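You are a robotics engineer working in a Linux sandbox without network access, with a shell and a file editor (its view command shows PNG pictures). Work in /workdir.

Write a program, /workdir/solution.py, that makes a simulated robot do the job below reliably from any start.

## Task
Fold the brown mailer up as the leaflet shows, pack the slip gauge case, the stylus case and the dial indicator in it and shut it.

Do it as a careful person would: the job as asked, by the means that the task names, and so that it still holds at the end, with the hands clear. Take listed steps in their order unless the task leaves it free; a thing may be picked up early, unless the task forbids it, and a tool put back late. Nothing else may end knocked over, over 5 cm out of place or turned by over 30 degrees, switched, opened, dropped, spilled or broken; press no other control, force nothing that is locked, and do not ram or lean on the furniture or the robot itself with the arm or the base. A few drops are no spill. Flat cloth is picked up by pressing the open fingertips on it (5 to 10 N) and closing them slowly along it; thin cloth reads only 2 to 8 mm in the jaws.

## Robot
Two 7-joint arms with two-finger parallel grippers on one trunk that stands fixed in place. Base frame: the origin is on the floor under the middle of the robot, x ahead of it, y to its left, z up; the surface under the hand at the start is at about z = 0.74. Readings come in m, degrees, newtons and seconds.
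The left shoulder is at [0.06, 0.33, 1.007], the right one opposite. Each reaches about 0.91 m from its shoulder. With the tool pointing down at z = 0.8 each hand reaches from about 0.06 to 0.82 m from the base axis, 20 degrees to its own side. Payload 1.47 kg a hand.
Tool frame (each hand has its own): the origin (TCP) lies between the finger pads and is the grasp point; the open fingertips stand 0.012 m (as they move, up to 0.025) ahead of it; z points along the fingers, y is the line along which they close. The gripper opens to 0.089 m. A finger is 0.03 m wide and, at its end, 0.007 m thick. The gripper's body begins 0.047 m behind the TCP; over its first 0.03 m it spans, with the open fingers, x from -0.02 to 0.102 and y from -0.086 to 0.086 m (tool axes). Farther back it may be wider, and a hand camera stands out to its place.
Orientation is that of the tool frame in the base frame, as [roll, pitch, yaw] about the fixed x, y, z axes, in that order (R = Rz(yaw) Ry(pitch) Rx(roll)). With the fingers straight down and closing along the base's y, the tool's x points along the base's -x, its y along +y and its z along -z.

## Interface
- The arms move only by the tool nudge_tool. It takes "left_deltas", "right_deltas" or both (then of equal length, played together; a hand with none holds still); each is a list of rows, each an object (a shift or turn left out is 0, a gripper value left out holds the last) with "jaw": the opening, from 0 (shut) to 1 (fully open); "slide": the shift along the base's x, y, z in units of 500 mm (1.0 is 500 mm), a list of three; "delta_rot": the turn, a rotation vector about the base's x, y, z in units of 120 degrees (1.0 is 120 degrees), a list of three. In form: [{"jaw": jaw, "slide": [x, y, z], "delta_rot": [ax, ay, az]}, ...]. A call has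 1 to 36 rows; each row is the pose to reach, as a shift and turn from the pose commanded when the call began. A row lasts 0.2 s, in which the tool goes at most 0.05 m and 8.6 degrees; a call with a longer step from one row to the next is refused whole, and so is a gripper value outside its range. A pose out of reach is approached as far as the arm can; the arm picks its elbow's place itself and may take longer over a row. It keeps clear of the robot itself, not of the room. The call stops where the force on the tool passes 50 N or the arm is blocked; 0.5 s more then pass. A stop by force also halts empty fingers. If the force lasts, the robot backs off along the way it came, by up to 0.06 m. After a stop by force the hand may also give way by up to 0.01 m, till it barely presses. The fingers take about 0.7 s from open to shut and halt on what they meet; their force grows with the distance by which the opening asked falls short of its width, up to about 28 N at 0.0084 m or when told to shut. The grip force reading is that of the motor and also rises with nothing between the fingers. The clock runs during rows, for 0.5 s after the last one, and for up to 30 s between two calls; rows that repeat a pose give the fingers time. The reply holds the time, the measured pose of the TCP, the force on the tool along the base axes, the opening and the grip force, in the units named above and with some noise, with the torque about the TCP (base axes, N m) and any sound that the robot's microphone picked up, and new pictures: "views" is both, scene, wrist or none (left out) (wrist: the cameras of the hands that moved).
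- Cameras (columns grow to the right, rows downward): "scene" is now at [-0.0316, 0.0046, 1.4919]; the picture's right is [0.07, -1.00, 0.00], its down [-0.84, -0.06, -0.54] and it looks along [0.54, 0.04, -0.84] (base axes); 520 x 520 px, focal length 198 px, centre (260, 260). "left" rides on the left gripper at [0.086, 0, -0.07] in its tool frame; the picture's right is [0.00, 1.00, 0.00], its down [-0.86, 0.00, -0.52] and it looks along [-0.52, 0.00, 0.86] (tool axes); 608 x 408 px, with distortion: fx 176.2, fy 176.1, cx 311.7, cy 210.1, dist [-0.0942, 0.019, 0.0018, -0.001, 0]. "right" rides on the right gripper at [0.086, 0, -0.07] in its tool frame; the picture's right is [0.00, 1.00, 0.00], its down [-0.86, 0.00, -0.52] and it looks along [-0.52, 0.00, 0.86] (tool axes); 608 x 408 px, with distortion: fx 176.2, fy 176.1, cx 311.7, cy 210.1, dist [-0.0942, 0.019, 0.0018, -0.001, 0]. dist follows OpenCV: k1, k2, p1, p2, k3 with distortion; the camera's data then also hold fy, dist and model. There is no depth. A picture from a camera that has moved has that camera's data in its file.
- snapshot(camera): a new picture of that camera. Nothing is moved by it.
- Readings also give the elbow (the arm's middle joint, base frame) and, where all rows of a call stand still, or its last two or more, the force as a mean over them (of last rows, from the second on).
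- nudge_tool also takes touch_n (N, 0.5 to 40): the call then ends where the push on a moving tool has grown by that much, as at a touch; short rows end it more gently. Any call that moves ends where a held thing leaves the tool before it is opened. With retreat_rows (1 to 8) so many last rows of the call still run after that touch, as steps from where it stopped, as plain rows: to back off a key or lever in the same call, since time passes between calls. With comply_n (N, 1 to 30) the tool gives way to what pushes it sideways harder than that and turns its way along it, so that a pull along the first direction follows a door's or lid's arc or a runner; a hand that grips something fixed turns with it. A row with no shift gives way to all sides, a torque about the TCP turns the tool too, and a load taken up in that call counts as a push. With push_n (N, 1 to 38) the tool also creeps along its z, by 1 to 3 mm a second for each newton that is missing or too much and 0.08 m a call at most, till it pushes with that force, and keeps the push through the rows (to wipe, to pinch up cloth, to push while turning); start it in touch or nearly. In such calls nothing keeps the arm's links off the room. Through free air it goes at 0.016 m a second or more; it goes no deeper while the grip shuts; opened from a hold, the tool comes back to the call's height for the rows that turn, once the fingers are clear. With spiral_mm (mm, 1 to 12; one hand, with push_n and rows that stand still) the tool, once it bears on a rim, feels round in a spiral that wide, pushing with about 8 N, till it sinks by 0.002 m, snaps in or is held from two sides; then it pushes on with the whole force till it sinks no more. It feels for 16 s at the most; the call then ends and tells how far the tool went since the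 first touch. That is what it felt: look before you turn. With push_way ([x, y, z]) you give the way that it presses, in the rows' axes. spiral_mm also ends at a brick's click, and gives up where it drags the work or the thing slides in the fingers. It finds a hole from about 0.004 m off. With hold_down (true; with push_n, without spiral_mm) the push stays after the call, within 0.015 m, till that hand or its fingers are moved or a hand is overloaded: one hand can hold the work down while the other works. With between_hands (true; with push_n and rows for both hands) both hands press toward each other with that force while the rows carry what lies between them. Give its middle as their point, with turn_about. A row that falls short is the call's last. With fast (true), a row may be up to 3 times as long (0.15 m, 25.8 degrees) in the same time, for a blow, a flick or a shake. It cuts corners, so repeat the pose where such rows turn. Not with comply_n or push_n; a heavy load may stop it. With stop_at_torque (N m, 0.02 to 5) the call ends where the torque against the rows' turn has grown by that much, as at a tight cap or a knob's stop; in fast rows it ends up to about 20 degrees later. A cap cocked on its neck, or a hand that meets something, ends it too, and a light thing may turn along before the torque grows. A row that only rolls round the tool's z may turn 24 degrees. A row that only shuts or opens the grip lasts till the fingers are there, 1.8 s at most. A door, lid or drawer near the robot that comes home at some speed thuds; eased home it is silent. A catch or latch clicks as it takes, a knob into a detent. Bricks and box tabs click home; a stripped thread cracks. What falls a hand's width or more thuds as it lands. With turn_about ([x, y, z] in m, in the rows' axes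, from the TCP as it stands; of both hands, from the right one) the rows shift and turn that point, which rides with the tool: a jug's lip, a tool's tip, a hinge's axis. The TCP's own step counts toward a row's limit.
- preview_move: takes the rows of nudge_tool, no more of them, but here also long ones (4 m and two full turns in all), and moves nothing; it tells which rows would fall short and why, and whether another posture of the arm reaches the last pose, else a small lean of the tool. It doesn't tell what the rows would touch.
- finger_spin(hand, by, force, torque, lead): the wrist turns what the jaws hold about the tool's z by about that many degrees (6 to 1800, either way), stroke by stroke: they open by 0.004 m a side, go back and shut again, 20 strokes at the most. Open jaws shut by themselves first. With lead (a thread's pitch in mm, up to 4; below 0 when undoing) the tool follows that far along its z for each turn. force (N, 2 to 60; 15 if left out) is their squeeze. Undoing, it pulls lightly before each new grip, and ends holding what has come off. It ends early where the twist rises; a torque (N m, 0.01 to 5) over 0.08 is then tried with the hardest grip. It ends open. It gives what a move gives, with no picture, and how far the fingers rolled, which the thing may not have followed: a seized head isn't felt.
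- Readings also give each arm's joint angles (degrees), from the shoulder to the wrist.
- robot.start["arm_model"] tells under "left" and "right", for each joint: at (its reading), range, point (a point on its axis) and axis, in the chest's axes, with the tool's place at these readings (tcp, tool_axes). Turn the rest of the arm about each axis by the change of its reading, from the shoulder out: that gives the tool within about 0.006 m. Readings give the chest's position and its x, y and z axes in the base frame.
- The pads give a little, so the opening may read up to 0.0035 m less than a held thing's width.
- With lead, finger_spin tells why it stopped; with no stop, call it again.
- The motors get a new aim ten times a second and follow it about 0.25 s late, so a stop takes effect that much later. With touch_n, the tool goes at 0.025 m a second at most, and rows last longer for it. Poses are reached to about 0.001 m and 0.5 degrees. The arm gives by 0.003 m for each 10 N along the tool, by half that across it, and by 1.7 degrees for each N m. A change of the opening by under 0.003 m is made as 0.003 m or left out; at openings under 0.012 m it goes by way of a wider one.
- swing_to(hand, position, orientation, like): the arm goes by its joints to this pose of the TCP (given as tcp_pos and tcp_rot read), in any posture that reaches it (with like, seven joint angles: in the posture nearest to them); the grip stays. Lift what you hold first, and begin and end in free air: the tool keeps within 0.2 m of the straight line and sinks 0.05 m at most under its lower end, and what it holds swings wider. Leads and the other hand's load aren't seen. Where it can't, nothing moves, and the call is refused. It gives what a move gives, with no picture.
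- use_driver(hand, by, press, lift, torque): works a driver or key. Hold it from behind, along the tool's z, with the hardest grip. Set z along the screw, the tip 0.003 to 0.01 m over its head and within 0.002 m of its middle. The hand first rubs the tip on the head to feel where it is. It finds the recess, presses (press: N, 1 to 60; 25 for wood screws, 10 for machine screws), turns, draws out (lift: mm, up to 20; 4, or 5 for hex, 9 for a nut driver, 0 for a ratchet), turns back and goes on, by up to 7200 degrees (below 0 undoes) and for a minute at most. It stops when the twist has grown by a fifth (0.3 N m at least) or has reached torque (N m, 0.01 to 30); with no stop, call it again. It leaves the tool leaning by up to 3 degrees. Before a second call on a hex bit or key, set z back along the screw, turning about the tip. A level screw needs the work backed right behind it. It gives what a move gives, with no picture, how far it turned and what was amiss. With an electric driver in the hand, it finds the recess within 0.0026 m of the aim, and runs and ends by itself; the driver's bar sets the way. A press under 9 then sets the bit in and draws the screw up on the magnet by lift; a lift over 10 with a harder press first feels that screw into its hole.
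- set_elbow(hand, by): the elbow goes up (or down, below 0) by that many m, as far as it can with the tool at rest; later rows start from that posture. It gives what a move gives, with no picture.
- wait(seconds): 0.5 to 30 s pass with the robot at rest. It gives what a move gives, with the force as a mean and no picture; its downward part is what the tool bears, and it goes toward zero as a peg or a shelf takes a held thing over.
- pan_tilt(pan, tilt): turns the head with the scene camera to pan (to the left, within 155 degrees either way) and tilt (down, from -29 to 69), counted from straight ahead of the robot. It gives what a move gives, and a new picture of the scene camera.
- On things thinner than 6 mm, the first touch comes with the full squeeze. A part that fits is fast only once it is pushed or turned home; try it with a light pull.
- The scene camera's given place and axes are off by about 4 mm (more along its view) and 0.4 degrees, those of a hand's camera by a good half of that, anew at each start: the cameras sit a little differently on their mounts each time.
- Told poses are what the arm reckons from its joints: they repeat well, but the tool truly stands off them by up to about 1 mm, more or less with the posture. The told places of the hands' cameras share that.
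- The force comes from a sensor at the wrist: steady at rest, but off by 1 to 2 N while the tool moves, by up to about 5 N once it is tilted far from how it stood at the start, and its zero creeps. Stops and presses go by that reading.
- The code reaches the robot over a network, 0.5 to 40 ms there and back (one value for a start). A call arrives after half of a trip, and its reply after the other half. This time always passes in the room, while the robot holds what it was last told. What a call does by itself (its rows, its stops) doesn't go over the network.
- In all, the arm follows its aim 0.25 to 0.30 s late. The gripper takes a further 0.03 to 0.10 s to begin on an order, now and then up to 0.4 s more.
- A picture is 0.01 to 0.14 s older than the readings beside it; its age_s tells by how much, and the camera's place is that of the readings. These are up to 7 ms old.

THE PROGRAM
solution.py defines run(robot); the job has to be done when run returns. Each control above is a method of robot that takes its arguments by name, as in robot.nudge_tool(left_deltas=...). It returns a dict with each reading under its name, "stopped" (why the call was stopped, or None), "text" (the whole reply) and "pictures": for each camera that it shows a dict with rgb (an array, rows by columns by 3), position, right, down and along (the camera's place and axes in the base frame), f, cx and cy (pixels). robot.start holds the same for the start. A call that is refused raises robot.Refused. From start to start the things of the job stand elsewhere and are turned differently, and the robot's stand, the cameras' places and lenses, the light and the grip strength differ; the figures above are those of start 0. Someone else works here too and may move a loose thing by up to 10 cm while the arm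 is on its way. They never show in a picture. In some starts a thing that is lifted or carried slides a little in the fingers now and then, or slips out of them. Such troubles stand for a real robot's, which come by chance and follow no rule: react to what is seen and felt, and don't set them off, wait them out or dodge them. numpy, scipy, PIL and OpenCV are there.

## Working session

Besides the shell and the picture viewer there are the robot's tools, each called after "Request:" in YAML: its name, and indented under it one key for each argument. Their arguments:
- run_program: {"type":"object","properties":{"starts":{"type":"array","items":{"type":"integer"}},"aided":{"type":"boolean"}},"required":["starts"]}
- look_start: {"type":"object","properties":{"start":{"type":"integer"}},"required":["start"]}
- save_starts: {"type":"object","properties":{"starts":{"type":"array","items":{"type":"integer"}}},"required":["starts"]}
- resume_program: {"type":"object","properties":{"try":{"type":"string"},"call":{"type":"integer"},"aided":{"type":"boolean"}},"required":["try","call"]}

Start 0 reads:
t: 0.0
left_tcp_pos: [0.4358, 0.1546, 1.052]
left_tcp_rot: [179.9, 0.0, 180.0]
left_contact_force: [0.0, 0.0, 0.0]
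left_ft_torque: [0.0, 0.0, 0.0]
left_gripper_width: 0.0888
left_gripper_force: 0.1
left_joint angles: [40.2, -12.9, -13.5, 116.1, -3.1, 76.5, -152.3]
left_elbow: [0.0558, 0.3489, 1.3043]
right_tcp_pos: [0.4126, -0.2101, 1.0631]
right_tcp_rot: [-180.0, 0.0, -180.0]
right_contact_force: [0.0, 0.0, 0.0]
right_ft_torque: [0.0, 0.0, 0.0]
right_gripper_width: 0.0888
right_gripper_force: 0.1
right_joint angles: [79.3, -33.4, -45.8, 120.7, -23.4, 84.5, -138.9]
right_elbow: [0.0729, -0.4652, 1.2721]
chest position: [0.0002, -0.0002, 1.0071]
chest axes: [[1.0, 0.0004, 0.0], [-0.0004, 1.0, 0.0], [0.0, 0.0, 1.0]]
head pan, tilt: [3.8, 57.1]
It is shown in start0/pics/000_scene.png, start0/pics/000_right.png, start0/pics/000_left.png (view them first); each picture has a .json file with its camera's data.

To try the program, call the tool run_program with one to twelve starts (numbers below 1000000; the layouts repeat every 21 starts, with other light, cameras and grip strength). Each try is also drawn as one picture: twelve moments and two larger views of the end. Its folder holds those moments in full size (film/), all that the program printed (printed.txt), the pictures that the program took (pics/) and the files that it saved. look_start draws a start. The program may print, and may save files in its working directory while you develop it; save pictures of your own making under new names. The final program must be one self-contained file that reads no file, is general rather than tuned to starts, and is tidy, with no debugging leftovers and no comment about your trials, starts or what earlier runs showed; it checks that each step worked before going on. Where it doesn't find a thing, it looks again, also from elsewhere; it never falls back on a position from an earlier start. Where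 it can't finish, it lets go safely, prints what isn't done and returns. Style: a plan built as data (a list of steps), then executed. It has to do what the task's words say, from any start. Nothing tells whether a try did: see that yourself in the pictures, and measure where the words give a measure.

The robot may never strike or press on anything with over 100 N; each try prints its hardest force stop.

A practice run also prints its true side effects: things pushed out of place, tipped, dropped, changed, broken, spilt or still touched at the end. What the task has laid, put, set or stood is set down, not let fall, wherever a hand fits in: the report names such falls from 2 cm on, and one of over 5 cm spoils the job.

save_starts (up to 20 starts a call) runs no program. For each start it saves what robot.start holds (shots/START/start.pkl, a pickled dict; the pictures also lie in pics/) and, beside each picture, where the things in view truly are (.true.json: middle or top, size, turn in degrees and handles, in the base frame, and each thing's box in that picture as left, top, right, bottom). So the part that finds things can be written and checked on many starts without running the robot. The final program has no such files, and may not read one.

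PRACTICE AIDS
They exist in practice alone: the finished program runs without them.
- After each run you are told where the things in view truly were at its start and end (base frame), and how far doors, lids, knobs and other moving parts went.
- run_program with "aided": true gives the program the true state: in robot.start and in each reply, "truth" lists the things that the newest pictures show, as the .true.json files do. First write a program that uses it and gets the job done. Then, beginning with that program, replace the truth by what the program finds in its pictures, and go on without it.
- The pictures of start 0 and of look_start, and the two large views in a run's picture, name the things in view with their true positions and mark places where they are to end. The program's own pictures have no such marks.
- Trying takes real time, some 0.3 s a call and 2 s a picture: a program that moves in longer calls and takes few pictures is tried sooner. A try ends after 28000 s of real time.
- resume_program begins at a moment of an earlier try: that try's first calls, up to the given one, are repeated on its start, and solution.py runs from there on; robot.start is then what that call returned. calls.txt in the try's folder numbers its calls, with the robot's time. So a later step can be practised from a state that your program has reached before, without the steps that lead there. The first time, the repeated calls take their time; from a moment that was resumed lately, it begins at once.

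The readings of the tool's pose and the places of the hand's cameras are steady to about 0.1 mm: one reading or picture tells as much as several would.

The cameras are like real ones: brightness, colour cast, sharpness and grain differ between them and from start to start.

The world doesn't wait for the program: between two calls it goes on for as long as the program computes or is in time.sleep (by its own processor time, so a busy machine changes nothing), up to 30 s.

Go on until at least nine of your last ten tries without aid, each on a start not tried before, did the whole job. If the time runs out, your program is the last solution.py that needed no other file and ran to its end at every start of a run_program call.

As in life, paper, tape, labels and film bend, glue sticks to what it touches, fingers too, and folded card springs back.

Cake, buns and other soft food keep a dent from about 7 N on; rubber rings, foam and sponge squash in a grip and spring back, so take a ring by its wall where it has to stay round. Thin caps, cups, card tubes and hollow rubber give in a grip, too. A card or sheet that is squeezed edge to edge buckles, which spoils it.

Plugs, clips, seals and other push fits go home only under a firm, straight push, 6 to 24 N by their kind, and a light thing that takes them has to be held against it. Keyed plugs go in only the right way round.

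```bash
cd /workdir; ls -laR . | head -50; nproc; free -g; python3 -c "import numpy, scipy, cv2, PIL; print(numpy.__version__, scipy.__version__, cv2.__version__, PIL.__version__)"; python3 --version; pip list 2>/dev/null
```

```text
.:
total 16
drwxr-xr-x  4 agent agent 4096 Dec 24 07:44 .
drwxr-xr-x 22 root  root  4096 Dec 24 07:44 ..
drwxr-xr-x  2 agent agent 4096 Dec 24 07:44 pics
drwxr-xr-x  3 agent agent 4096 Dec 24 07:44 start0

./pics:
total 8
drwxr-xr-x 2 agent agent 4096 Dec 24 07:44 .
drwxr-xr-x 4 agent agent 4096 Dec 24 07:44 ..

./start0:
total 12
drwxr-xr-x 3 agent agent 4096 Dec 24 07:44 .
drwxr-xr-x 4 agent agent 4096 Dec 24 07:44 ..
drwxr-xr-x 2 agent agent 4096 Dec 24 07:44 pics

./start0/pics:
total 1028
drwxr-xr-x 2 agent agent   4096 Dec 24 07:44 .
drwxr-xr-x 3 agent agent   4096 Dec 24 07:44 ..
-rw-r--r-- 1 agent agent    272 Jan  1  1970 000_left.json
-rw-r--r-- 1 agent agent 363124 Jan  1  1970 000_left.png
-rw-r--r-- 1 agent agent    270 Jan  1  1970 000_right.json
-rw-r--r-- 1 agent agent 314601 Jan  1  1970 000_right.png
-rw-r--r-- 1 agent agent    197 Jan  1  1970 000_scene.json
-rw-r--r-- 1 agent agent 349361 Jan  1  1970 000_scene.png
2
               total        used        free      shared  buff/cache   available
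Mem:               3           0           3           0           0           3
Swap:              0           0           0
2.3.5 1.16.1 4.12.0 12.3.0
Python 3.13.15
```

View /workdir/start0/pics/000_scene.png

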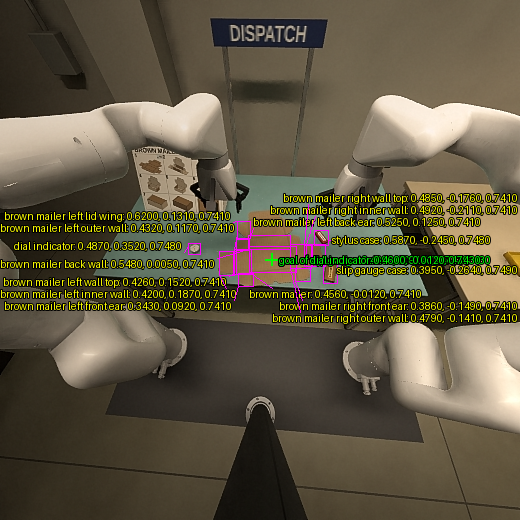

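View /workdir/start0/pics/000_right.png

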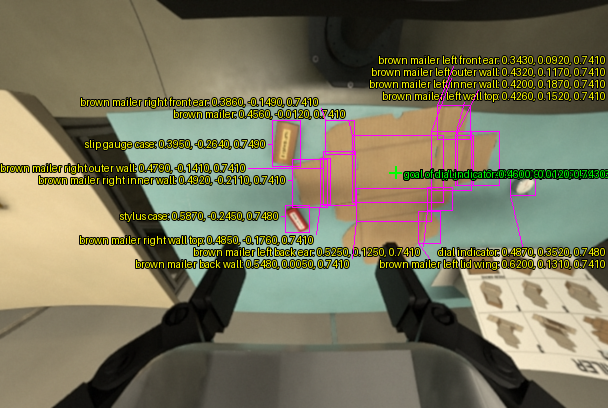

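View /workdir/start0/pics/000_left.png

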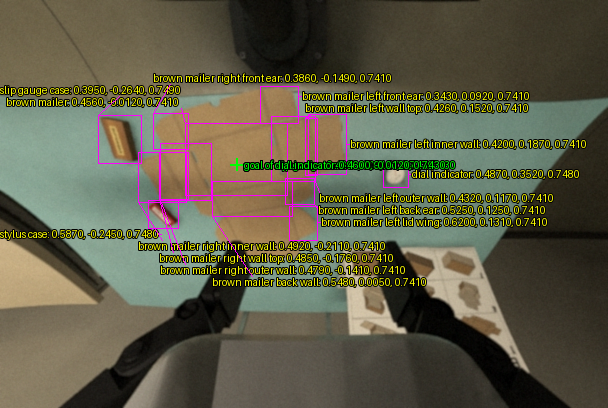

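Request:
save_starts:
  starts: [0,1,2,3,4,5,6,7,8,9,10,11,12,13,14,15,16,17,18,19]

```text
shots/0: start.pkl, pics/000_scene.true.json, pics/000_right.true.json, pics/000_left.true.json
shots/1: start.pkl, pics/000_scene.true.json, pics/000_right.true.json, pics/000_left.true.json
shots/2: start.pkl, pics/000_scene.true.json, pics/000_right.true.json, pics/000_left.true.json
shots/3: start.pkl, pics/000_scene.true.json, pics/000_right.true.json, pics/000_left.true.json
shots/4: start.pkl, pics/000_scene.true.json, pics/000_right.true.json, pics/000_left.true.json
shots/5: start.pkl, pics/000_scene.true.json, pics/000_right.true.json, pics/000_left.true.json
shots/6: start.pkl, pics/000_scene.true.json, pics/000_right.true.json, pics/000_left.true.json
shots/7: start.pkl, pics/000_scene.true.json, pics/000_right.true.json, pics/000_left.true.json
shots/8: start.pkl, pics/000_scene.true.json, pics/000_right.true.json, pics/000_left.true.json
shots/9: start.pkl, pics/000_scene.true.json, pics/000_right.true.json, pics/000_left.true.json
shots/10: start.pkl, pics/000_scene.true.json, pics/000_right.true.json, pics/000_left.true.json
shots/11: start.pkl, pics/000_scene.true.json, pics/000_right.true.json, pics/000_left.true.json
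shots/12: start.pkl, pics/000_scene.true.json, pics/000_right.true.json, pics/000_left.true.json
shots/13: start.pkl, pics/000_scene.true.json, pics/000_right.true.json, pics/000_left.true.json
shots/14: start.pkl, pics/000_scene.true.json, pics/000_right.true.json, pics/000_left.true.json
shots/15: start.pkl, pics/000_scene.true.json, pics/000_right.true.json, pics/000_left.true.json
shots/16: start.pkl, pics/000_scene.true.json, pics/000_right.true.json, pics/000_left.true.json
shots/17: start.pkl, pics/000_scene.true.json, pics/000_right.true.json, pics/000_left.true.json
shots/18: start.pkl, pics/000_scene.true.json, pics/000_right.true.json, pics/000_left.true.json
shots/19: start.pkl, pics/000_scene.true.json, pics/000_right.true.json, pics/000_left.true.json
```

```bash
cd /workdir; cat start0/pics/*.json; ls -R shots | head -40
```

```text
{"position": [0.3517, 0.1545, 1.1225], "right": [-0.0014, 1.0, 0.0019], "down": [0.8563, 0.0003, 0.5165], "along": [0.5165, 0.0024, -0.8563], "f": 176.2, "cx": 311.7, "cy": 210.1, "fy": 176.1, "dist": [-0.0942, 0.019, 0.0018, -0.001, 0], "model": "radial", "age_s": 0.048}{"position": [0.3265, -0.2107, 1.1334], "right": [-0.0018, 1.0, 0.0004], "down": [0.856, 0.0013, 0.5171], "along": [0.5171, 0.0013, -0.856], "f": 176.2, "cx": 311.7, "cy": 210.1, "fy": 176.1, "dist": [-0.0942, 0.019, 0.0018, -0.001, 0], "model": "radial", "age_s": 0.04}{"position": [-0.0316, 0.0046, 1.4919], "right": [0.066, -0.9978, 0.0], "down": [-0.8379, -0.0554, -0.543], "along": [0.5418, 0.0358, -0.8397], "f": 198.3, "cx": 260.0, "cy": 260.0, "age_s": 0.049}shots:
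0
1
10
11
12
13
14
15
16
17
18
19
2
3
4
5
6
7
8
9

shots/0:
pics
start.pkl

shots/0/pics:
000_left.json
000_left.png
000_left.true.json
000_right.json
000_right.png
000_right.true.json
000_scene.json
000_scene.png
000_scene.true.json

shots/1:
pics
start.pkl
```

```bash
cd /workdir; cat shots/0/pics/000_scene.true.json; echo; python3 -c "
import pickle
d=pickle.load(open('shots/0/start.pkl','rb'))
for k,v in d.items():
    if k=='pictures':
        for c,p in v.items(): print(c,{kk:(vv if kk!='rgb' else vv.shape) for kk,vv in p.items()})
    else: print(k,':',v)
"
```

```text
{"time_s": 0.0, "things": [{"name": "brown mailer", "centre": [0.456, -0.012, 0.741], "size": [0.196, 0.123, 0.003], "yaw": -80.0, "tilt": 0, "foot_top_z": [0.74, 0.743], "box": [249, 246, 296, 272]}, {"name": "slip gauge case", "centre": [0.395, -0.264, 0.749], "size": [0.085, 0.044, 0.018], "yaw": -12.0, "tilt": 0, "foot_top_z": [0.74, 0.758], "box": [323, 263, 337, 283]}, {"name": "brown mailer inside", "top": [0.46, -0.012, 0.743], "size": [0.152, 0.096], "yaw": -80.0}, {"name": "stylus case", "centre": [0.587, -0.245, 0.748], "size": [0.075, 0.03, 0.017], "yaw": 27.0, "tilt": 0, "foot_top_z": [0.74, 0.757], "box": [314, 230, 328, 245]}, {"name": "dial indicator", "centre": [0.487, 0.352, 0.748], "size": [0.045, 0.073, 0.017], "yaw": 144.0, "tilt": 0, "foot_top_z": [0.74, 0.757], "box": [188, 243, 200, 254]}, {"name": "brown mailer left wall top", "centre": [0.426, 0.152, 0.741], "moves": "turns", "axis": [0.98, 0.18, 0.0], "pivot": [0.427, 0.148, 0.741], "now": 0.0, "shut_open": [90.0, 0.0], "box": [233, 251, 236, 274]}, {"name": "brown mailer left inner wall", "centre": [0.42, 0.187, 0.741], "handles": [[0.415, 0.21, 0.741]], "moves": "turns", "axis": [0.98, 0.18, 0.0], "pivot": [0.425, 0.155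, 0.741], "now": 0.0, "shut_open": [90.0, 0.0], "box": [219, 251, 234, 275]}, {"name": "brown mailer left outer wall", "centre": [0.432, 0.117, 0.741], "moves": "turns", "axis": [0.98, 0.18, 0.0], "pivot": [0.438, 0.084, 0.741], "now": 0.0, "shut_open": [90.0, 0.0], "box": [234, 249, 251, 274]}, {"name": "brown mailer left back ear", "centre": [0.525, 0.125, 0.741], "handles": [[0.517, 0.146, 0.741]], "moves": "turns", "axis": [0.98, 0.18, 0.0], "pivot": [0.532, 0.098, 0.741], "now": 0.0, "shut_open": [90.0, 0.0], "box": [236, 239, 249, 250]}, {"name": "brown mailer right front ear", "centre": [0.386, -0.149, 0.741], "handles": [[0.394, -0.17, 0.741]], "moves": "turns", "axis": [-0.98, -0.18, 0.0], "pivot": [0.379, -0.123, 0.741], "now": -0.0, "shut_open": [90.0, 0.0], "box": [295, 268, 310, 281]}, {"name": "brown mailer left front ear", "centre": [0.343, 0.092, 0.741], "handles": [[0.343, 0.114, 0.741]], "moves": "turns", "axis": [0.98, 0.18, 0.0], "pivot": [0.346, 0.064, 0.741], "now": -0.0, "shut_open": [90.0, 0.0], "box": [238, 273, 253, 286]}, {"name": "brown mailer right inner wall", "centre": [0.492, -0.211, 0.741], "handles": [[0.496, -0.235, 0.741]], "moves": "turns", "axis": [-0.98, -0.18, 0.0], "pivot": [0.486, -0.18, 0.741], "now": 0.0, "shut_open": [90.0, 0.0], "box": [306, 244, 325, 266]}, {"name": "brown mailer right wall top", "centre": [0.485, -0.176, 0.741], "moves": "turns", "axis": [-0.98, -0.18, 0.0], "pivot": [0.485, -0.173, 0.741], "now": 0.0, "shut_open": [90.0, 0.0], "box": [304, 245, 312, 266]}, {"name": "brown mailer right outer wall", "centre": [0.479, -0.141, 0.741], "moves": "turns", "axis": [-0.98, -0.18, 0.0], "pivot": [0.473, -0.109, 0.741], "now": 0.0, "shut_open": [90.0, 0.0], "box": [290, 244, 311, 268]}, {"name": "brown mailer left lid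 wing", "centre": [0.62, 0.131, 0.741], "handles": [[0.628, 0.156, 0.741]], "moves": "turns", "axis": [0.98, 0.18, 0.0], "pivot": [0.622, 0.106, 0.741], "now": 0.0, "shut_open": [90.0, 0.0], "box": [237, 221, 250, 238]}, {"name": "brown mailer back wall", "centre": [0.548, 0.005, 0.741], "moves": "turns", "axis": [0.18, -0.98, 0.0], "pivot": [0.516, -0.001, 0.741], "now": -0.0, "shut_open": [90.0, 0.0], "box": [248, 235, 290, 249]}]}
stopped : None
text : t: 0.0
left_tcp_pos: [0.4358, 0.1546, 1.052]
left_tcp_rot: [179.9, 0.0, 180.0]
left_contact_force: [0.0, 0.0, 0.0]
left_ft_torque: [0.0, 0.0, 0.0]
left_gripper_width: 0.0888
left_gripper_force: 0.1
left_joint angles: [40.2, -12.9, -13.5, 116.1, -3.1, 76.5, -152.3]
left_elbow: [0.0558, 0.3489, 1.3043]
right_tcp_pos: [0.4126, -0.2101, 1.0631]
right_tcp_rot: [-180.0, 0.0, -180.0]
right_contact_force: [0.0, 0.0, 0.0]
right_ft_torque: [0.0, 0.0, 0.0]
right_gripper_width: 0.0888
right_gripper_force: 0.1
right_joint angles: [79.3, -33.4, -45.8, 120.7, -23.4, 84.5, -138.9]
right_elbow: [0.0729, -0.4652, 1.2721]
chest position: [0.0002, -0.0002, 1.0071]
chest axes: [[1.0, 0.0004, 0.0], [-0.0004, 1.0, 0.0], [0.0, 0.0, 1.0]]
head pan, tilt: [3.8, 57.1]
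t : 0.0
left_tcp_pos : [0.4358, 0.1546, 1.052]
left_tcp_rot : [179.9, 0.0, 180.0]
left_contact_force : [0.0, 0.0, 0.0]
left_ft_torque : [0.0, 0.0, 0.0]
left_gripper_width : 0.0888
left_gripper_force : 0.1
left_joint angles : [40.2, -12.9, -13.5, 116.1, -3.1, 76.5, -152.3]
left_elbow : [0.0558, 0.3489, 1.3043]
right_tcp_pos : [0.4126, -0.2101, 1.0631]
right_tcp_rot : [-180.0, 0.0, -180.0]
right_contact_force : [0.0, 0.0, 0.0]
right_ft_torque : [0.0, 0.0, 0.0]
right_gripper_width : 0.0888
right_gripper_force : 0.1
right_joint angles : [79.3, -33.4, -45.8, 120.7, -23.4, 84.5, -138.9]
right_elbow : [0.0729, -0.4652, 1.2721]
chest position : [0.0002, -0.0002, 1.0071]
chest axes : [[1.0, 0.0004, 0.0], [-0.0004, 1.0, 0.0], [0.0, 0.0, 1.0]]
head pan, tilt : [3.8, 57.1]
scene {'position': array([-0.0316,  0.0046,  1.4919]), 'right': array([ 0.066 , -0.9978,  0.    ]), 'down': array([-0.8379, -0.0554, -0.543 ]), 'along': array([ 0.5418,  0.0358, -0.8397]), 'f': 198.3, 'cx': 260.0, 'cy': 260.0, 'age_s': 0.049, 'rgb': (520, 520, 3)}
right {'position': array([ 0.3265, -0.2107,  1.1334]), 'right': array([-1.8e-03,  1.0e+00,  4.0e-04]), 'down': array([0.856 , 0.0013, 0.5171]), 'along': array([ 0.5171,  0.0013, -0.856 ]), 'f': 176.2, 'cx': 311.7, 'cy': 210.1, 'fy': 176.1, 'dist': array([-0.0942,  0.019 ,  0.0018, -0.001 ,  0.    ]), 'model': 'radial', 'age_s': 0.04, 'rgb': (408, 608, 3)}
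left {'position': array([0.3517, 0.1545, 1.1225]), 'right': array([-0.0014,  1.    ,  0.0019]), 'down': array([8.563e-01, 3.000e-04, 5.165e-01]), 'along': array([ 0.5165,  0.0024, -0.8563]), 'f': 176.2, 'cx': 311.7, 'cy': 210.1, 'fy': 176.1, 'dist': array([-0.0942,  0.019 ,  0.0018, -0.001 ,  0.    ]), 'model': 'radial', 'age_s': 0.048, 'rgb': (408, 608, 3)}
arm_model : {'left': {'at': [40.2, -12.87, -13.5, 116.11, -3.12, 76.48, -152.3], 'range': [[-175.0, 175.0], [-116.0, 118.0], [-175.0, 175.0], [-3.0, 181.0], [-175.0, 175.0], [-95.0, 178.0], [-175.0, 175.0]], 'point': [[0.06, 0.33, 0.0], [0.06, 0.33, 0.0], [0.0101, 0.3721, 0.2856], [0.0561, 0.3494, 0.297], [0.3687, 0.1896, 0.2919], [0.3687, 0.1896, 0.2919], [0.436, 0.1543, 0.1949]], 'axis': [[0.0, 0.0, -1.0], [0.6455, 0.7638, 0.0], [0.1701, -0.1438, -0.9749], [0.4538, 0.8896, -0.052], [-0.8604, 0.4526, 0.2345], [0.4657, 0.8849, 0.0009], [0.0002, -0.0011, 1.0]], 'slides': [False, False, False, False, False, False, False], 'tcp': [0.4359, 0.1545, 0.0451], 'tool_axes': [[-1.0, 0.001, 0.0002], [0.001, 1.0, 0.0011], [-0.0002, 0.0011, -1.0]]}, 'right': {'at': [79.33, -33.41, -45.77, 120.67, -23.37, 84.52, -138.9], 'range': [[-175.0, 175.0], [-116.0, 118.0], [-175.0, 175.0], [-3.0, 181.0], [-175.0, 175.0], [-95.0, 178.0], [-175.0, 175.0]], 'point': [[0.06, -0.33, 0.0], [0.06, -0.33, 0.0], [0.0301, -0.4885, 0.2446], [0.0728, -0.4655, 0.2648], [0.3551, -0.2601, 0.3029], [0.3551, -0.2601, 0.3029], [0.4124, -0.2102, 0.2059]], 'axis': [[0.0, 0.0, 1.0], [-0.9827, 0.1852, 0.0], [-0.1019, -0.5411, 0.8348], [-0.5748, 0.7169, 0.3945], [0.7503, 0.6541, -0.0955], [-0.6572, 0.7538, -0.0004], [0.0003, -0.0003, -1.0]], 'slides': [False, False, False, False, False, False, False], 'tcp': [0.4124, -0.2102, 0.0561], 'tool_axes': [[-1.0, 0.0003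, -0.0003], [0.0003, 1.0, -0.0003], [0.0003, -0.0003, -1.0]]}}
```

View /workdir/shots/0/pics/000_left.png

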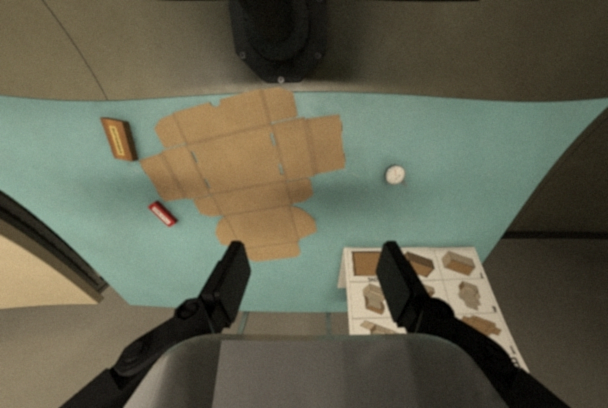

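```bash
cd /workdir; python3 -c "
import json
for s in range(20):
    things={}
    for c in ['scene','left','right']:
        for t in json.load(open(f'shots/{s}/pics/000_{c}.true.json'))['things']:
            things[t['name']]=t
    print('---',s)
    for n,t in things.items():
        if 'moves' not in t: print('  ',n,t.get('centre',t.get('top')),t.get('size'),t.get('yaw'))
    if s<20: print('  ',sorted(n.replace('brown mailer ','') for n,t in things.items() if 'moves' in t))
"
python3 -c "
from PIL import Image
W=Image.new('RGB',(5*400,4*300))
for s in range(20):
    im=Image.open(f'/workdir/shots/{s}/pics/000_scene.png').crop((120,120,400,330)).resize((400,300),Image.LANCZOS)
    W.paste(im,((s%5)*400,(s//5)*300))
W.save('/tmp/all.png')
"
```

```text
--- 0
   brown mailer [0.456, -0.012, 0.741] [0.196, 0.123, 0.003] -80.0
   slip gauge case [0.395, -0.264, 0.749] [0.085, 0.044, 0.018] -12.0
   brown mailer inside [0.46, -0.012, 0.743] [0.152, 0.096] -80.0
   stylus case [0.587, -0.245, 0.748] [0.075, 0.03, 0.017] 27.0
   dial indicator [0.487, 0.352, 0.748] [0.045, 0.073, 0.017] 144.0
   ['back wall', 'left back ear', 'left front ear', 'left inner wall', 'left lid wing', 'left outer wall', 'left wall top', 'right front ear', 'right inner wall', 'right outer wall', 'right wall top']
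--- 1
   brown mailer [0.583, -0.014, 0.741] [0.196, 0.123, 0.003] -20.0
   slip gauge case [0.483, -0.229, 0.749] [0.085, 0.044, 0.018] 106.0
   brown mailer inside [0.585, -0.01, 0.743] [0.152, 0.096] -20.0
   stylus case [0.623, -0.306, 0.748] [0.075, 0.03, 0.017] 90.0
   dial indicator [0.478, 0.34, 0.748] [0.045, 0.073, 0.017] -24.0
   ['back wall', 'front wall', 'left back ear', 'left front ear', 'left inner wall', 'left lid wing', 'left outer wall', 'left wall top', 'lid', 'right front ear', 'tuck flap']
--- 2
   brown mailer [0.531, -0.12, 0.741] [0.196, 0.123, 0.003] -57.0
   slip gauge case [0.764, -0.301, 0.749] [0.085, 0.044, 0.018] 99.0
   brown mailer inside [0.534, -0.118, 0.743] [0.152, 0.096] -57.0
   stylus case [0.611, -0.393, 0.748] [0.075, 0.03, 0.017] 36.0
   dial indicator [0.665, 0.35, 0.748] [0.045, 0.073, 0.017] -178.0
   ['back wall', 'front wall', 'left back ear', 'left front ear', 'left inner wall', 'left lid wing', 'left outer wall', 'left wall top', 'lid', 'right front ear', 'right outer wall']
--- 3
   brown mailer [0.568, -0.117, 0.741] [0.196, 0.123, 0.003] -140.0
   slip gauge case [0.354, -0.309, 0.749] [0.085, 0.044, 0.018] 143.0
   brown mailer inside [0.571, -0.12, 0.743] [0.152, 0.096] -140.0
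   stylus case [0.469, -0.378, 0.748] [0.075, 0.03, 0.017] 73.0
   dial indicator [0.4, 0.201, 0.748] [0.045, 0.073, 0.017] 48.0
   ['back wall', 'front wall', 'left front ear', 'left outer wall', 'lid', 'right back ear', 'right front ear', 'right inner wall', 'right lid wing', 'right outer wall', 'right wall top']
--- 4
   brown mailer [0.517, 0.112, 0.741] [0.196, 0.123, 0.003] 45.0
   slip gauge case [0.506, -0.218, 0.749] [0.085, 0.044, 0.018] 51.0
   brown mailer inside [0.514, 0.115, 0.743] [0.152, 0.096] 45.0
   stylus case [0.638, -0.21, 0.748] [0.075, 0.03, 0.017] 12.0
   dial indicator [0.465, 0.409, 0.748] [0.045, 0.073, 0.017] 56.0
   ['back wall', 'front wall', 'left back ear', 'left front ear', 'left inner wall', 'left lid wing', 'left outer wall', 'left wall top', 'lid', 'right lid wing', 'tuck flap']
--- 5
   brown mailer [0.533, 0.061, 0.741] [0.196, 0.123, 0.003] -72.0
   slip gauge case [0.455, -0.161, 0.749] [0.085, 0.044, 0.018] -162.0
   brown mailer inside [0.537, 0.062, 0.743] [0.152, 0.096] -72.0
   stylus case [0.38, -0.051, 0.748] [0.075, 0.03, 0.017] -154.0
   dial indicator [0.654, 0.423, 0.748] [0.045, 0.073, 0.017] 61.0
   ['back wall', 'front wall', 'left back ear', 'left front ear', 'left inner wall', 'left lid wing', 'left outer wall', 'left wall top', 'lid', 'right front ear', 'right outer wall']
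--- 6
   brown mailer [0.475, -0.025, 0.741] [0.196, 0.123, 0.003] -41.0
   slip gauge case [0.553, -0.343, 0.749] [0.085, 0.044, 0.018] 88.0
   brown mailer inside [0.478, -0.022, 0.743] [0.152, 0.096] -41.0
   stylus case [0.404, -0.259, 0.748] [0.075, 0.03, 0.017] 49.0
   dial indicator [0.562, 0.285, 0.748] [0.045, 0.073, 0.017] 18.0
   ['back wall', 'front wall', 'left back ear', 'left front ear', 'left inner wall', 'left lid wing', 'left outer wall', 'left wall top', 'lid', 'right front ear', 'tuck flap']
--- 7
   brown mailer [0.46, 0.044, 0.741] [0.196, 0.123, 0.003] -85.0
   slip gauge case [0.461, -0.33, 0.749] [0.085, 0.044, 0.018] 128.0
   brown mailer inside [0.464, 0.044, 0.743] [0.152, 0.096] -85.0
   stylus case [0.682, -0.268, 0.748] [0.075, 0.03, 0.017] -74.0
   dial indicator [0.582, 0.28, 0.748] [0.045, 0.073, 0.017] 108.0
   ['back wall', 'front wall', 'left back ear', 'left front ear', 'left inner wall', 'left outer wall', 'left wall top', 'right front ear', 'right inner wall', 'right outer wall', 'right wall top']
--- 8
   brown mailer [0.46, 0.08, 0.741] [0.196, 0.123, 0.003] -57.0
   slip gauge case [0.344, -0.241, 0.749] [0.085, 0.044, 0.018] 14.0
   brown mailer inside [0.463, 0.083, 0.743] [0.152, 0.096] -57.0
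   stylus case [0.541, -0.206, 0.748] [0.075, 0.03, 0.017] 148.0
   dial indicator [0.421, 0.407, 0.748] [0.045, 0.073, 0.017] 74.0
   ['back wall', 'front wall', 'left back ear', 'left front ear', 'left inner wall', 'left lid wing', 'left outer wall', 'left wall top', 'lid', 'right front ear', 'right inner wall']
--- 9
   brown mailer [0.468, -0.032, 0.741] [0.196, 0.123, 0.003] -106.0
   slip gauge case [0.486, -0.341, 0.749] [0.085, 0.044, 0.018] -47.0
   brown mailer inside [0.472, -0.033, 0.743] [0.152, 0.096] -106.0
   stylus case [0.707, -0.271, 0.748] [0.075, 0.03, 0.017] -86.0
   dial indicator [0.556, 0.395, 0.748] [0.045, 0.073, 0.017] 161.0
   ['front wall', 'left front ear', 'left inner wall', 'left outer wall', 'left wall top', 'right back ear', 'right front ear', 'right inner wall', 'right lid wing', 'right outer wall', 'right wall top']
--- 10
   brown mailer [0.538, 0.05, 0.741] [0.196, 0.123, 0.003] -105.0
   slip gauge case [0.395, -0.307, 0.749] [0.085, 0.044, 0.018] 161.0
   brown mailer inside [0.542, 0.049, 0.743] [0.152, 0.096] -105.0
   stylus case [0.561, -0.338, 0.748] [0.075, 0.03, 0.017] 43.0
   dial indicator [0.404, 0.35, 0.748] [0.045, 0.073, 0.017] 21.0
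   ['back wall', 'front wall', 'left front ear', 'left inner wall', 'left outer wall', 'left wall top', 'right back ear', 'right front ear', 'right inner wall', 'right outer wall', 'right wall top']
--- 11
   brown mailer [0.482, -0.116, 0.741] [0.196, 0.123, 0.003] -82.0
   slip gauge case [0.65, -0.44, 0.749] [0.085, 0.044, 0.018] 90.0
   brown mailer inside [0.486, -0.116, 0.743] [0.152, 0.096] -82.0
   stylus case [0.662, -0.304, 0.748] [0.075, 0.03, 0.017] 13.0
   dial indicator [0.615, 0.178, 0.748] [0.045, 0.073, 0.017] 77.0
   ['back wall', 'front wall', 'left front ear', 'left inner wall', 'left wall top', 'right back ear', 'right front ear', 'right inner wall', 'right lid wing', 'right outer wall', 'right wall top']
--- 12
   brown mailer [0.588, 0.067, 0.741] [0.196, 0.123, 0.003] 100.0
   slip gauge case [0.625, -0.296, 0.749] [0.085, 0.044, 0.018] 166.0
   brown mailer inside [0.584, 0.066, 0.743] [0.152, 0.096] 100.0
   stylus case [0.482, -0.221, 0.748] [0.075, 0.03, 0.017] 147.0
   dial indicator [0.559, 0.422, 0.748] [0.045, 0.073, 0.017] 74.0
   ['back wall', 'left back ear', 'left inner wall', 'left lid wing', 'left outer wall', 'left wall top', 'lid', 'right back ear', 'right lid wing', 'right outer wall', 'tuck flap']
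--- 13
   brown mailer [0.443, -0.08, 0.741] [0.196, 0.123, 0.003] -112.0
   slip gauge case [0.448, -0.427, 0.749] [0.085, 0.044, 0.018] 70.0
   brown mailer inside [0.447, -0.081, 0.743] [0.152, 0.096] -112.0
   stylus case [0.651, -0.335, 0.748] [0.075, 0.03, 0.017] 172.0
   dial indicator [0.432, 0.229, 0.748] [0.045, 0.073, 0.017] -171.0
   ['back wall', 'front wall', 'left back ear', 'left front ear', 'left inner wall', 'left lid wing', 'left outer wall', 'left wall top', 'right back ear', 'right inner wall', 'right lid wing']
--- 14
   brown mailer [0.484, 0.007, 0.741] [0.196, 0.123, 0.003] -98.0
   slip gauge case [0.777, -0.346, 0.749] [0.085, 0.044, 0.018] -138.0
   brown mailer inside [0.488, 0.007, 0.743] [0.152, 0.096] -98.0
   stylus case [0.447, -0.288, 0.748] [0.075, 0.03, 0.017] -54.0
   dial indicator [0.523, 0.336, 0.748] [0.045, 0.073, 0.017] -25.0
   ['back wall', 'front wall', 'left back ear', 'left front ear', 'left inner wall', 'left outer wall', 'left wall top', 'right front ear', 'right inner wall', 'right outer wall', 'right wall top']
--- 15
   brown mailer [0.513, -0.21, 0.741] [0.196, 0.123, 0.003] -37.0
   slip gauge case [0.39, -0.479, 0.749] [0.085, 0.044, 0.018] 18.0
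   brown mailer inside [0.516, -0.207, 0.743] [0.152, 0.096] -37.0
   stylus case [0.513, -0.457, 0.748] [0.075, 0.03, 0.017] -119.0
   dial indicator [0.588, 0.229, 0.748] [0.045, 0.073, 0.017] 53.0
   ['back wall', 'front wall', 'left back ear', 'left inner wall', 'left lid wing', 'left outer wall', 'left wall top', 'lid', 'right front ear', 'right lid wing', 'tuck flap']
--- 16
   brown mailer [0.472, -0.034, 0.741] [0.196, 0.123, 0.003] -62.0
   slip gauge case [0.474, -0.425, 0.749] [0.085, 0.044, 0.018] -122.0
   brown mailer inside [0.475, -0.032, 0.743] [0.152, 0.096] -62.0
   stylus case [0.718, -0.181, 0.748] [0.075, 0.03, 0.017] -82.0
   dial indicator [0.566, 0.279, 0.748] [0.045, 0.073, 0.017] -180.0
   ['back wall', 'front wall', 'left back ear', 'left front ear', 'left inner wall', 'left lid wing', 'left outer wall', 'left wall top', 'right front ear', 'right inner wall', 'right wall top']
--- 17
   brown mailer [0.558, -0.029, 0.741] [0.196, 0.123, 0.003] -78.0
   slip gauge case [0.476, -0.322, 0.749] [0.085, 0.044, 0.018] 85.0
   brown mailer inside [0.562, -0.028, 0.743] [0.152, 0.096] -78.0
   stylus case [0.712, -0.361, 0.748] [0.075, 0.03, 0.017] -52.0
   dial indicator [0.614, 0.32, 0.748] [0.045, 0.073, 0.017] 42.0
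   ['back wall', 'front wall', 'left back ear', 'left front ear', 'left inner wall', 'left outer wall', 'left wall top', 'right front ear', 'right inner wall', 'right outer wall', 'right wall top']
--- 18
   brown mailer [0.676, 0.031, 0.741] [0.196, 0.123, 0.003] 91.0
   slip gauge case [0.567, -0.349, 0.749] [0.085, 0.044, 0.018] -31.0
   brown mailer inside [0.672, 0.031, 0.743] [0.152, 0.096] 91.0
   stylus case [0.521, -0.255, 0.748] [0.075, 0.03, 0.017] -136.0
   dial indicator [0.644, 0.37, 0.748] [0.045, 0.073, 0.017] 126.0
   ['back wall', 'left back ear', 'left lid wing', 'lid', 'right back ear', 'right front ear', 'right inner wall', 'right lid wing', 'right outer wall', 'right wall top', 'tuck flap']
--- 19
   brown mailer [0.468, 0.047, 0.741] [0.196, 0.123, 0.003] -113.0
   slip gauge case [0.515, -0.344, 0.749] [0.085, 0.044, 0.018] -144.0
   brown mailer inside [0.472, 0.045, 0.743] [0.152, 0.096] -113.0
   stylus case [0.626, -0.238, 0.748] [0.075, 0.03, 0.017] -114.0
   dial indicator [0.599, 0.403, 0.748] [0.045, 0.073, 0.017] 37.0
   ['front wall', 'left front ear', 'left inner wall', 'left outer wall', 'left wall top', 'right back ear', 'right front ear', 'right inner wall', 'right lid wing', 'right outer wall', 'right wall top']
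```

View /tmp/all.png

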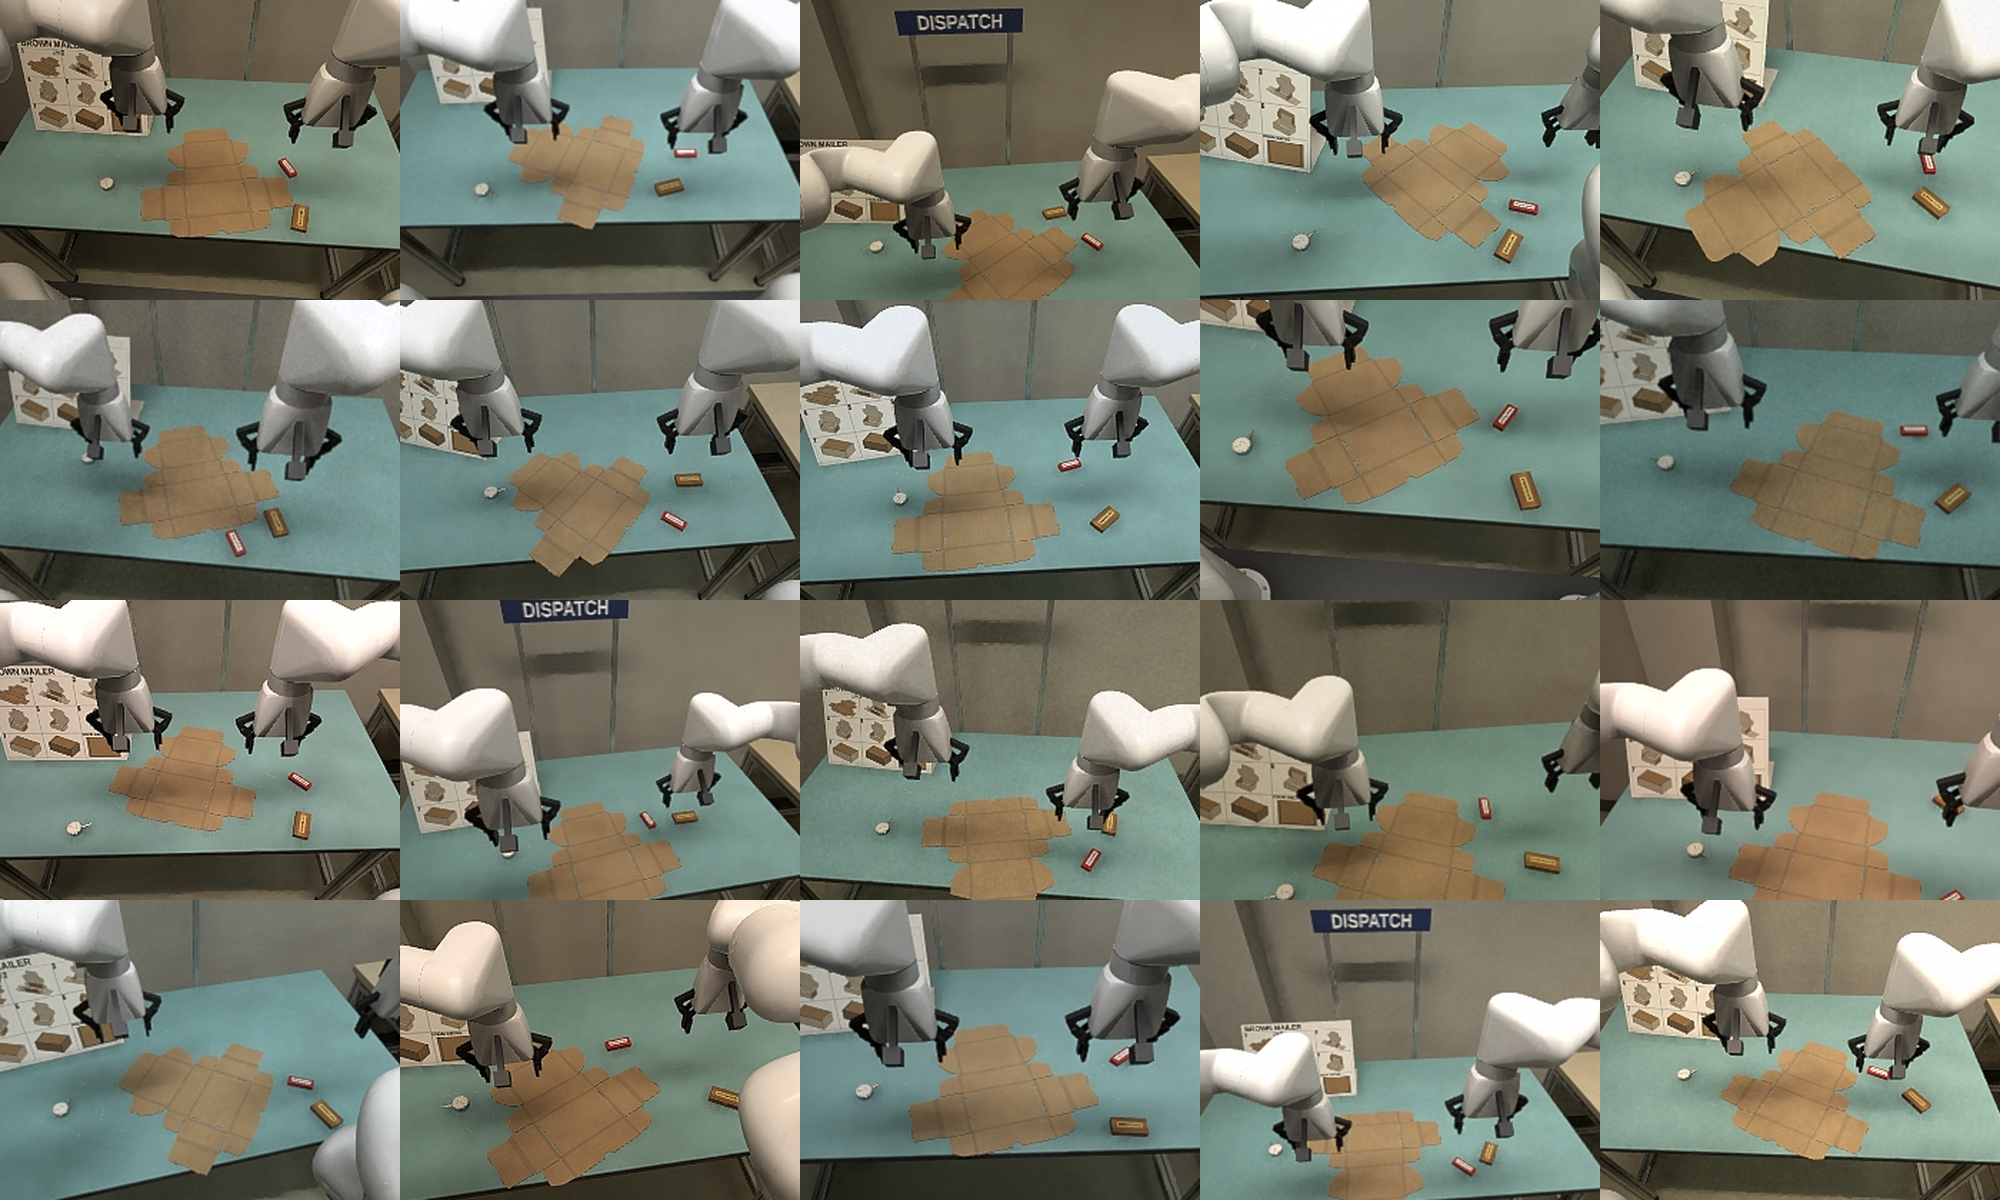

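```bash
mkdir -p /workdir/dev; cd /workdir/dev; cat > cam.py <<'EOF'
import numpy as np, cv2, pickle, json
def project(pic, P):
    P=np.asarray(P,float); d=P-np.asarray(pic['position'])
    z=d@np.asarray(pic['along']); x=d@np.asarray(pic['right'])/z; y=d@np.asarray(pic['down'])/z
    if 'dist' in pic:
        k1,k2,p1,p2,k3=pic['dist']; r2=x*x+y*y; s=1+k1*r2+k2*r2*r2+k3*r2**3
        x,y=x*s+2*p1*x*y+p2*(r2+2*x*x), y*s+p1*(r2+2*y*y)+2*p2*x*y
    return np.stack([pic['cx']+pic['f']*x, pic['cy']+pic.get('fy',pic['f'])*y],-1)
def rays(pic, uv):
    uv=np.asarray(uv,float).reshape(-1,1,2)
    K=np.array([[pic['f'],0,pic['cx']],[0,pic.get('fy',pic['f']),pic['cy']],[0,0,1]])
    n=cv2.undistortPointsIter(uv,K,np.asarray(pic.get('dist',np.zeros(5)),float),None,None,(3,50,1e-9)).reshape(-1,2)
    return n[:,:1]*np.asarray(pic['right'])+n[:,1:]*np.asarray(pic['down'])+np.asarray(pic['along'])
def onplane(pic,uv,z):
    r=rays(pic,uv); p=np.asarray(pic['position']); return p+r*((z-p[2])/r[:,2:3])
def load(path):
    p=json.load(open(path[:-4]+'.json')); p['rgb']=cv2.imread(path)[:,:,::-1].copy(); return p
def rectify(pic,origin,ex,ey,xr,yr,res):
    xs=np.arange(xr[0],xr[1],res); ys=np.arange(yr[1],yr[0],-res)
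    X,Y=np.meshgrid(xs,ys); P=np.asarray(origin)+X[...,None]*np.asarray(ex)+Y[...,None]*np.asarray(ey)
    uv=project(pic,P).astype(np.float32)
    return cv2.remap(pic['rgb'],uv[...,0],uv[...,1],cv2.INTER_CUBIC)
EOF
python3 -c "
from cam import *
p=load('../shots/0/pics/000_left.png')
print(onplane(p,[[345,247],[475,247],[338,287]],0.74))
s=load('../shots/0/pics/000_scene.png')
print(onplane(s,[[146,212],[228,214]],0.74))
import json
allp={}
for s in range(20):
    th={}
    for c in ['scene','left','right']:
        for t in json.load(open(f'../shots/{s}/pics/000_{c}.true.json'))['things']: th[t['name']]=t
    m=th['brown mailer']; 
    # refine yaw from far points
    a=np.radians(m['yaw']); R=np.array([[np.cos(a),np.sin(a)],[-np.sin(a),np.cos(a)]]); c=np.array(m['centre'][:2])
    for n,t in th.items():
        if 'moves' in t:
            e=allp.setdefault(n,{'c':[],'p':[],'h':[],'a':[],'so':t['shut_open']})
            e['c'].append(R@(np.array(t['centre'][:2])-c)); e['p'].append(R@(np.array(t['pivot'][:2])-c)); e['a'].append(R@np.array(t['axis'][:2]))
            if 'handles' in t: e['h'].append(R@(np.array(t['handles'][0][:2])-c))
np.set_printoptions(precision=1,suppress=True)
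for n,e in sorted(allp.items()):
    print(n[13:].ljust(18),len(e['c']),'centre',np.mean(e['c'],0)*1000,'pivot',np.mean(e['p'],0)*1000,'axis',np.mean(e['a'],0),'handle',np.mean(e['h'],0)*1000 if e['h'] else None,e['so'])
"

```

```text
[[0.70850007 0.25326553 0.74      ]
 [0.71893725 0.67872952 0.74      ]
 [0.89940465 0.24905364 0.74      ]]
[[0.718617   0.66580544 0.74      ]
 [0.73270906 0.22547794 0.74      ]]
back wall          18 centre [ 0.  94.2] pivot [-0.  61.5] axis [1. 0.] handle None [90.0, 0.0]
front wall         17 centre [ -0.3 -93.7] pivot [ -0.1 -61.4] axis [-1.  0.] handle None [90.0, 0.0]
left back ear      15 centre [-122.6   92.7] pivot [-95.   94.7] axis [-0.  1.] handle [-144.5   88.8] [90.0, 0.0]
left front ear     17 centre [-122.6  -92.5] pivot [-95.1 -94.6] axis [0. 1.] handle [-144.6  -88.6] [90.0, 0.0]
left inner wall    18 centre [-202.2    0.2] pivot [-170.1    0.1] axis [0. 1.] handle [-226.4    0.1] [90.0, 0.0]
left lid wing      12 centre [-111.4  187.2] pivot [-87.2 184.7] axis [-0.  1.] handle [-135.1  199.8] [90.0, 0.0]
left outer wall    18 centre [-131.2    0.2] pivot [-98.4   0.2] axis [0. 1.] handle None [90.0, 0.0]
left wall top      18 centre [-166.9    0.1] pivot [-163.4    0.1] axis [0. 1.] handle None [90.0, 0.0]
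lid                10 centre [ -0.2 186.6] pivot [  0.2 126.6] axis [1. 0.] handle None [90.0, 0.0]
right back ear     8 centre [122.5  92.5] pivot [95.1 94.8] axis [-0. -1.] handle [144.5  88.6] [90.0, 0.0]
right front ear    17 centre [122.3 -92.8] pivot [ 94.7 -94.8] axis [-0. -1.] handle [144.2 -88.7] [90.0, 0.0]
right inner wall   13 centre [201.9  -0.2] pivot [169.9  -0.2] axis [-0. -1.] handle [226.4  -0.3] [90.0, 0.0]
right lid wing     9 centre [111.4 187.4] pivot [ 87.3 185. ] axis [-0. -1.] handle [135.3 199.8] [90.0, 0.0]
right outer wall   13 centre [130.9  -0. ] pivot [98.2  0. ] axis [-0. -1.] handle None [90.0, 0.0]
right wall top     11 centre [166.8  -0.2] pivot [163.3  -0.1] axis [-0. -1.] handle None [90.0, 0.0]
tuck flap          6 centre [ -0.3 275.3] pivot [ -0.3 246.2] axis [1. 0.] handle [ -0.5 296.5] [90.0, 0.0]
```

```bash
cd /workdir/dev; cat > lib0.py <<'EOF'
import numpy as np, cv2, pickle
from scipy.spatial.transform import Rotation as Rot
np.set_printoptions(precision=4, suppress=True, linewidth=160)
HANDS=('left','right')
def rpy(a): return Rot.from_euler('xyz',a,degrees=True).as_matrix()
def rv(axis,deg): 
    axis=np.asarray(axis,float); return Rot.from_rotvec(axis/np.linalg.norm(axis)*np.radians(deg)).as_matrix()
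DOWN=np.diag([-1.,1.,-1.])
def down(yaw): return rv([0,0,1],yaw)@DOWN
class Bot:
    def __init__(s,robot):
        s.r=robot; s.last=robot.start; s.cmd={}; s.jaw={}
        for h in HANDS: s.sync(h); s.jaw[h]=min(1,s.last[h+'_gripper_width']/0.089)
    def meas(s,h): return np.array(s.last[h+'_tcp_pos']), rpy(s.last[h+'_tcp_rot'])
    def sync(s,h): s.cmd[h]=s.meas(h)
    def force(s,h): return np.array(s.last[h+'_contact_force'])
    def go(s,left=None,right=None,step=0.04,turn=8.0,views='none',**kw):
        paths={h:p for h,p in (('left',left),('right',right)) if p is not None}
        n=len(next(iter(paths.values())))
        rows={h:[] for h in paths}; cur={h:s.cmd[h] for h in paths}
        for i in range(n):
            k=1; tg={}
            for h in paths:
                w=paths[h][i]; p=cur[h][0] if w[0] is None else np.asarray(w[0],float); R=cur[h][1] if w[1] is None else w[1]
                v=Rot.from_matrix(R@cur[h][1].T).as_rotvec()
                k=max(k,int(np.ceil(np.linalg.norm(p-cur[h][0])/step)),int(np.ceil(np.degrees(np.linalg.norm(v))/turn)))
                tg[h]=(p,R,v,w[2] if len(w)>2 else None)
            for h in paths:
                p,R,v,j=tg[h]
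                for m in range(1,k+1):
                    rows[h].append((cur[h][0]+(p-cur[h][0])*m/k,Rot.from_rotvec(v*m/k).as_matrix()@cur[h][1],j))
                cur[h]=(p,R)
        N=len(next(iter(rows.values())))
        for a in range(0,N,36):
            args={}
            for h in paths:
                p0,R0=s.cmd[h]; out=[]
                for p,R,j in rows[h][a:a+36]:
                    d={'slide':((p-p0)/0.5).tolist(),'delta_rot':(np.degrees(Rot.from_matrix(R@R0.T).as_rotvec())/120).tolist()}
                    if j is not None: d['jaw']=float(j); s.jaw[h]=j
                    out.append(d)
                args[h+'_deltas']=out
            s.last=s.r.nudge_tool(views=views if a+36>=N else 'none',**args,**kw)
            for h in paths: s.cmd[h]=rows[h][a:a+36][-1][:2]
            if s.last['stopped']:
                print('STOPPED',s.last['stopped'])
                for h in paths: s.sync(h)
                break
        return s.last
    def show(s,tag=''):
        for h in HANDS:
            p,R=s.meas(h); print(tag,h,'t',s.last['t'],p,'err',(p-s.cmd[h][0])*1000,'F',s.force(h),'w',s.last[h+'_gripper_width'],'q',s.last[h+'_joint angles'])
EOF
cat > e1.py <<'EOF'
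def run(robot):
    b=Bot(robot)
    R=rv([0,1,0],-55)@DOWN
    r=b.go(left=[([0.50,0.45,1.0],R)],views='wrist'); print(r['text'])
    for z in (1.03,0.93,0.83):
        for y in (0.56,0.45,0.33):
            b.go(left=[([0.66+(z-0.83)*0.3,y,z],R)],views='wrist'); b.show()
    b.go(left=[([0.5,0.33,1.0],DOWN)])
    b.go(left=[([0.5,0.15,0.85],down(10))],right=[([0.55,-0.16,0.85],down(10))],views='both'); b.show()
    b.go(left=[([0.42,0.12,0.80],down(10))],right=[([0.68,-0.10,0.80],down(10))],views='both'); b.show()
    b.go(left=[([0.5,0.35,0.80],down(10))],right=[([0.42,-0.12,0.80],down(10))],views='both'); b.show()
    r=b.go(left=[([0.5,0.35,0.80],down(10),0)],views='both'); print(r['text'])
EOF
cat lib0.py e1.py > ../solution.py
```

```text
(no output)
```

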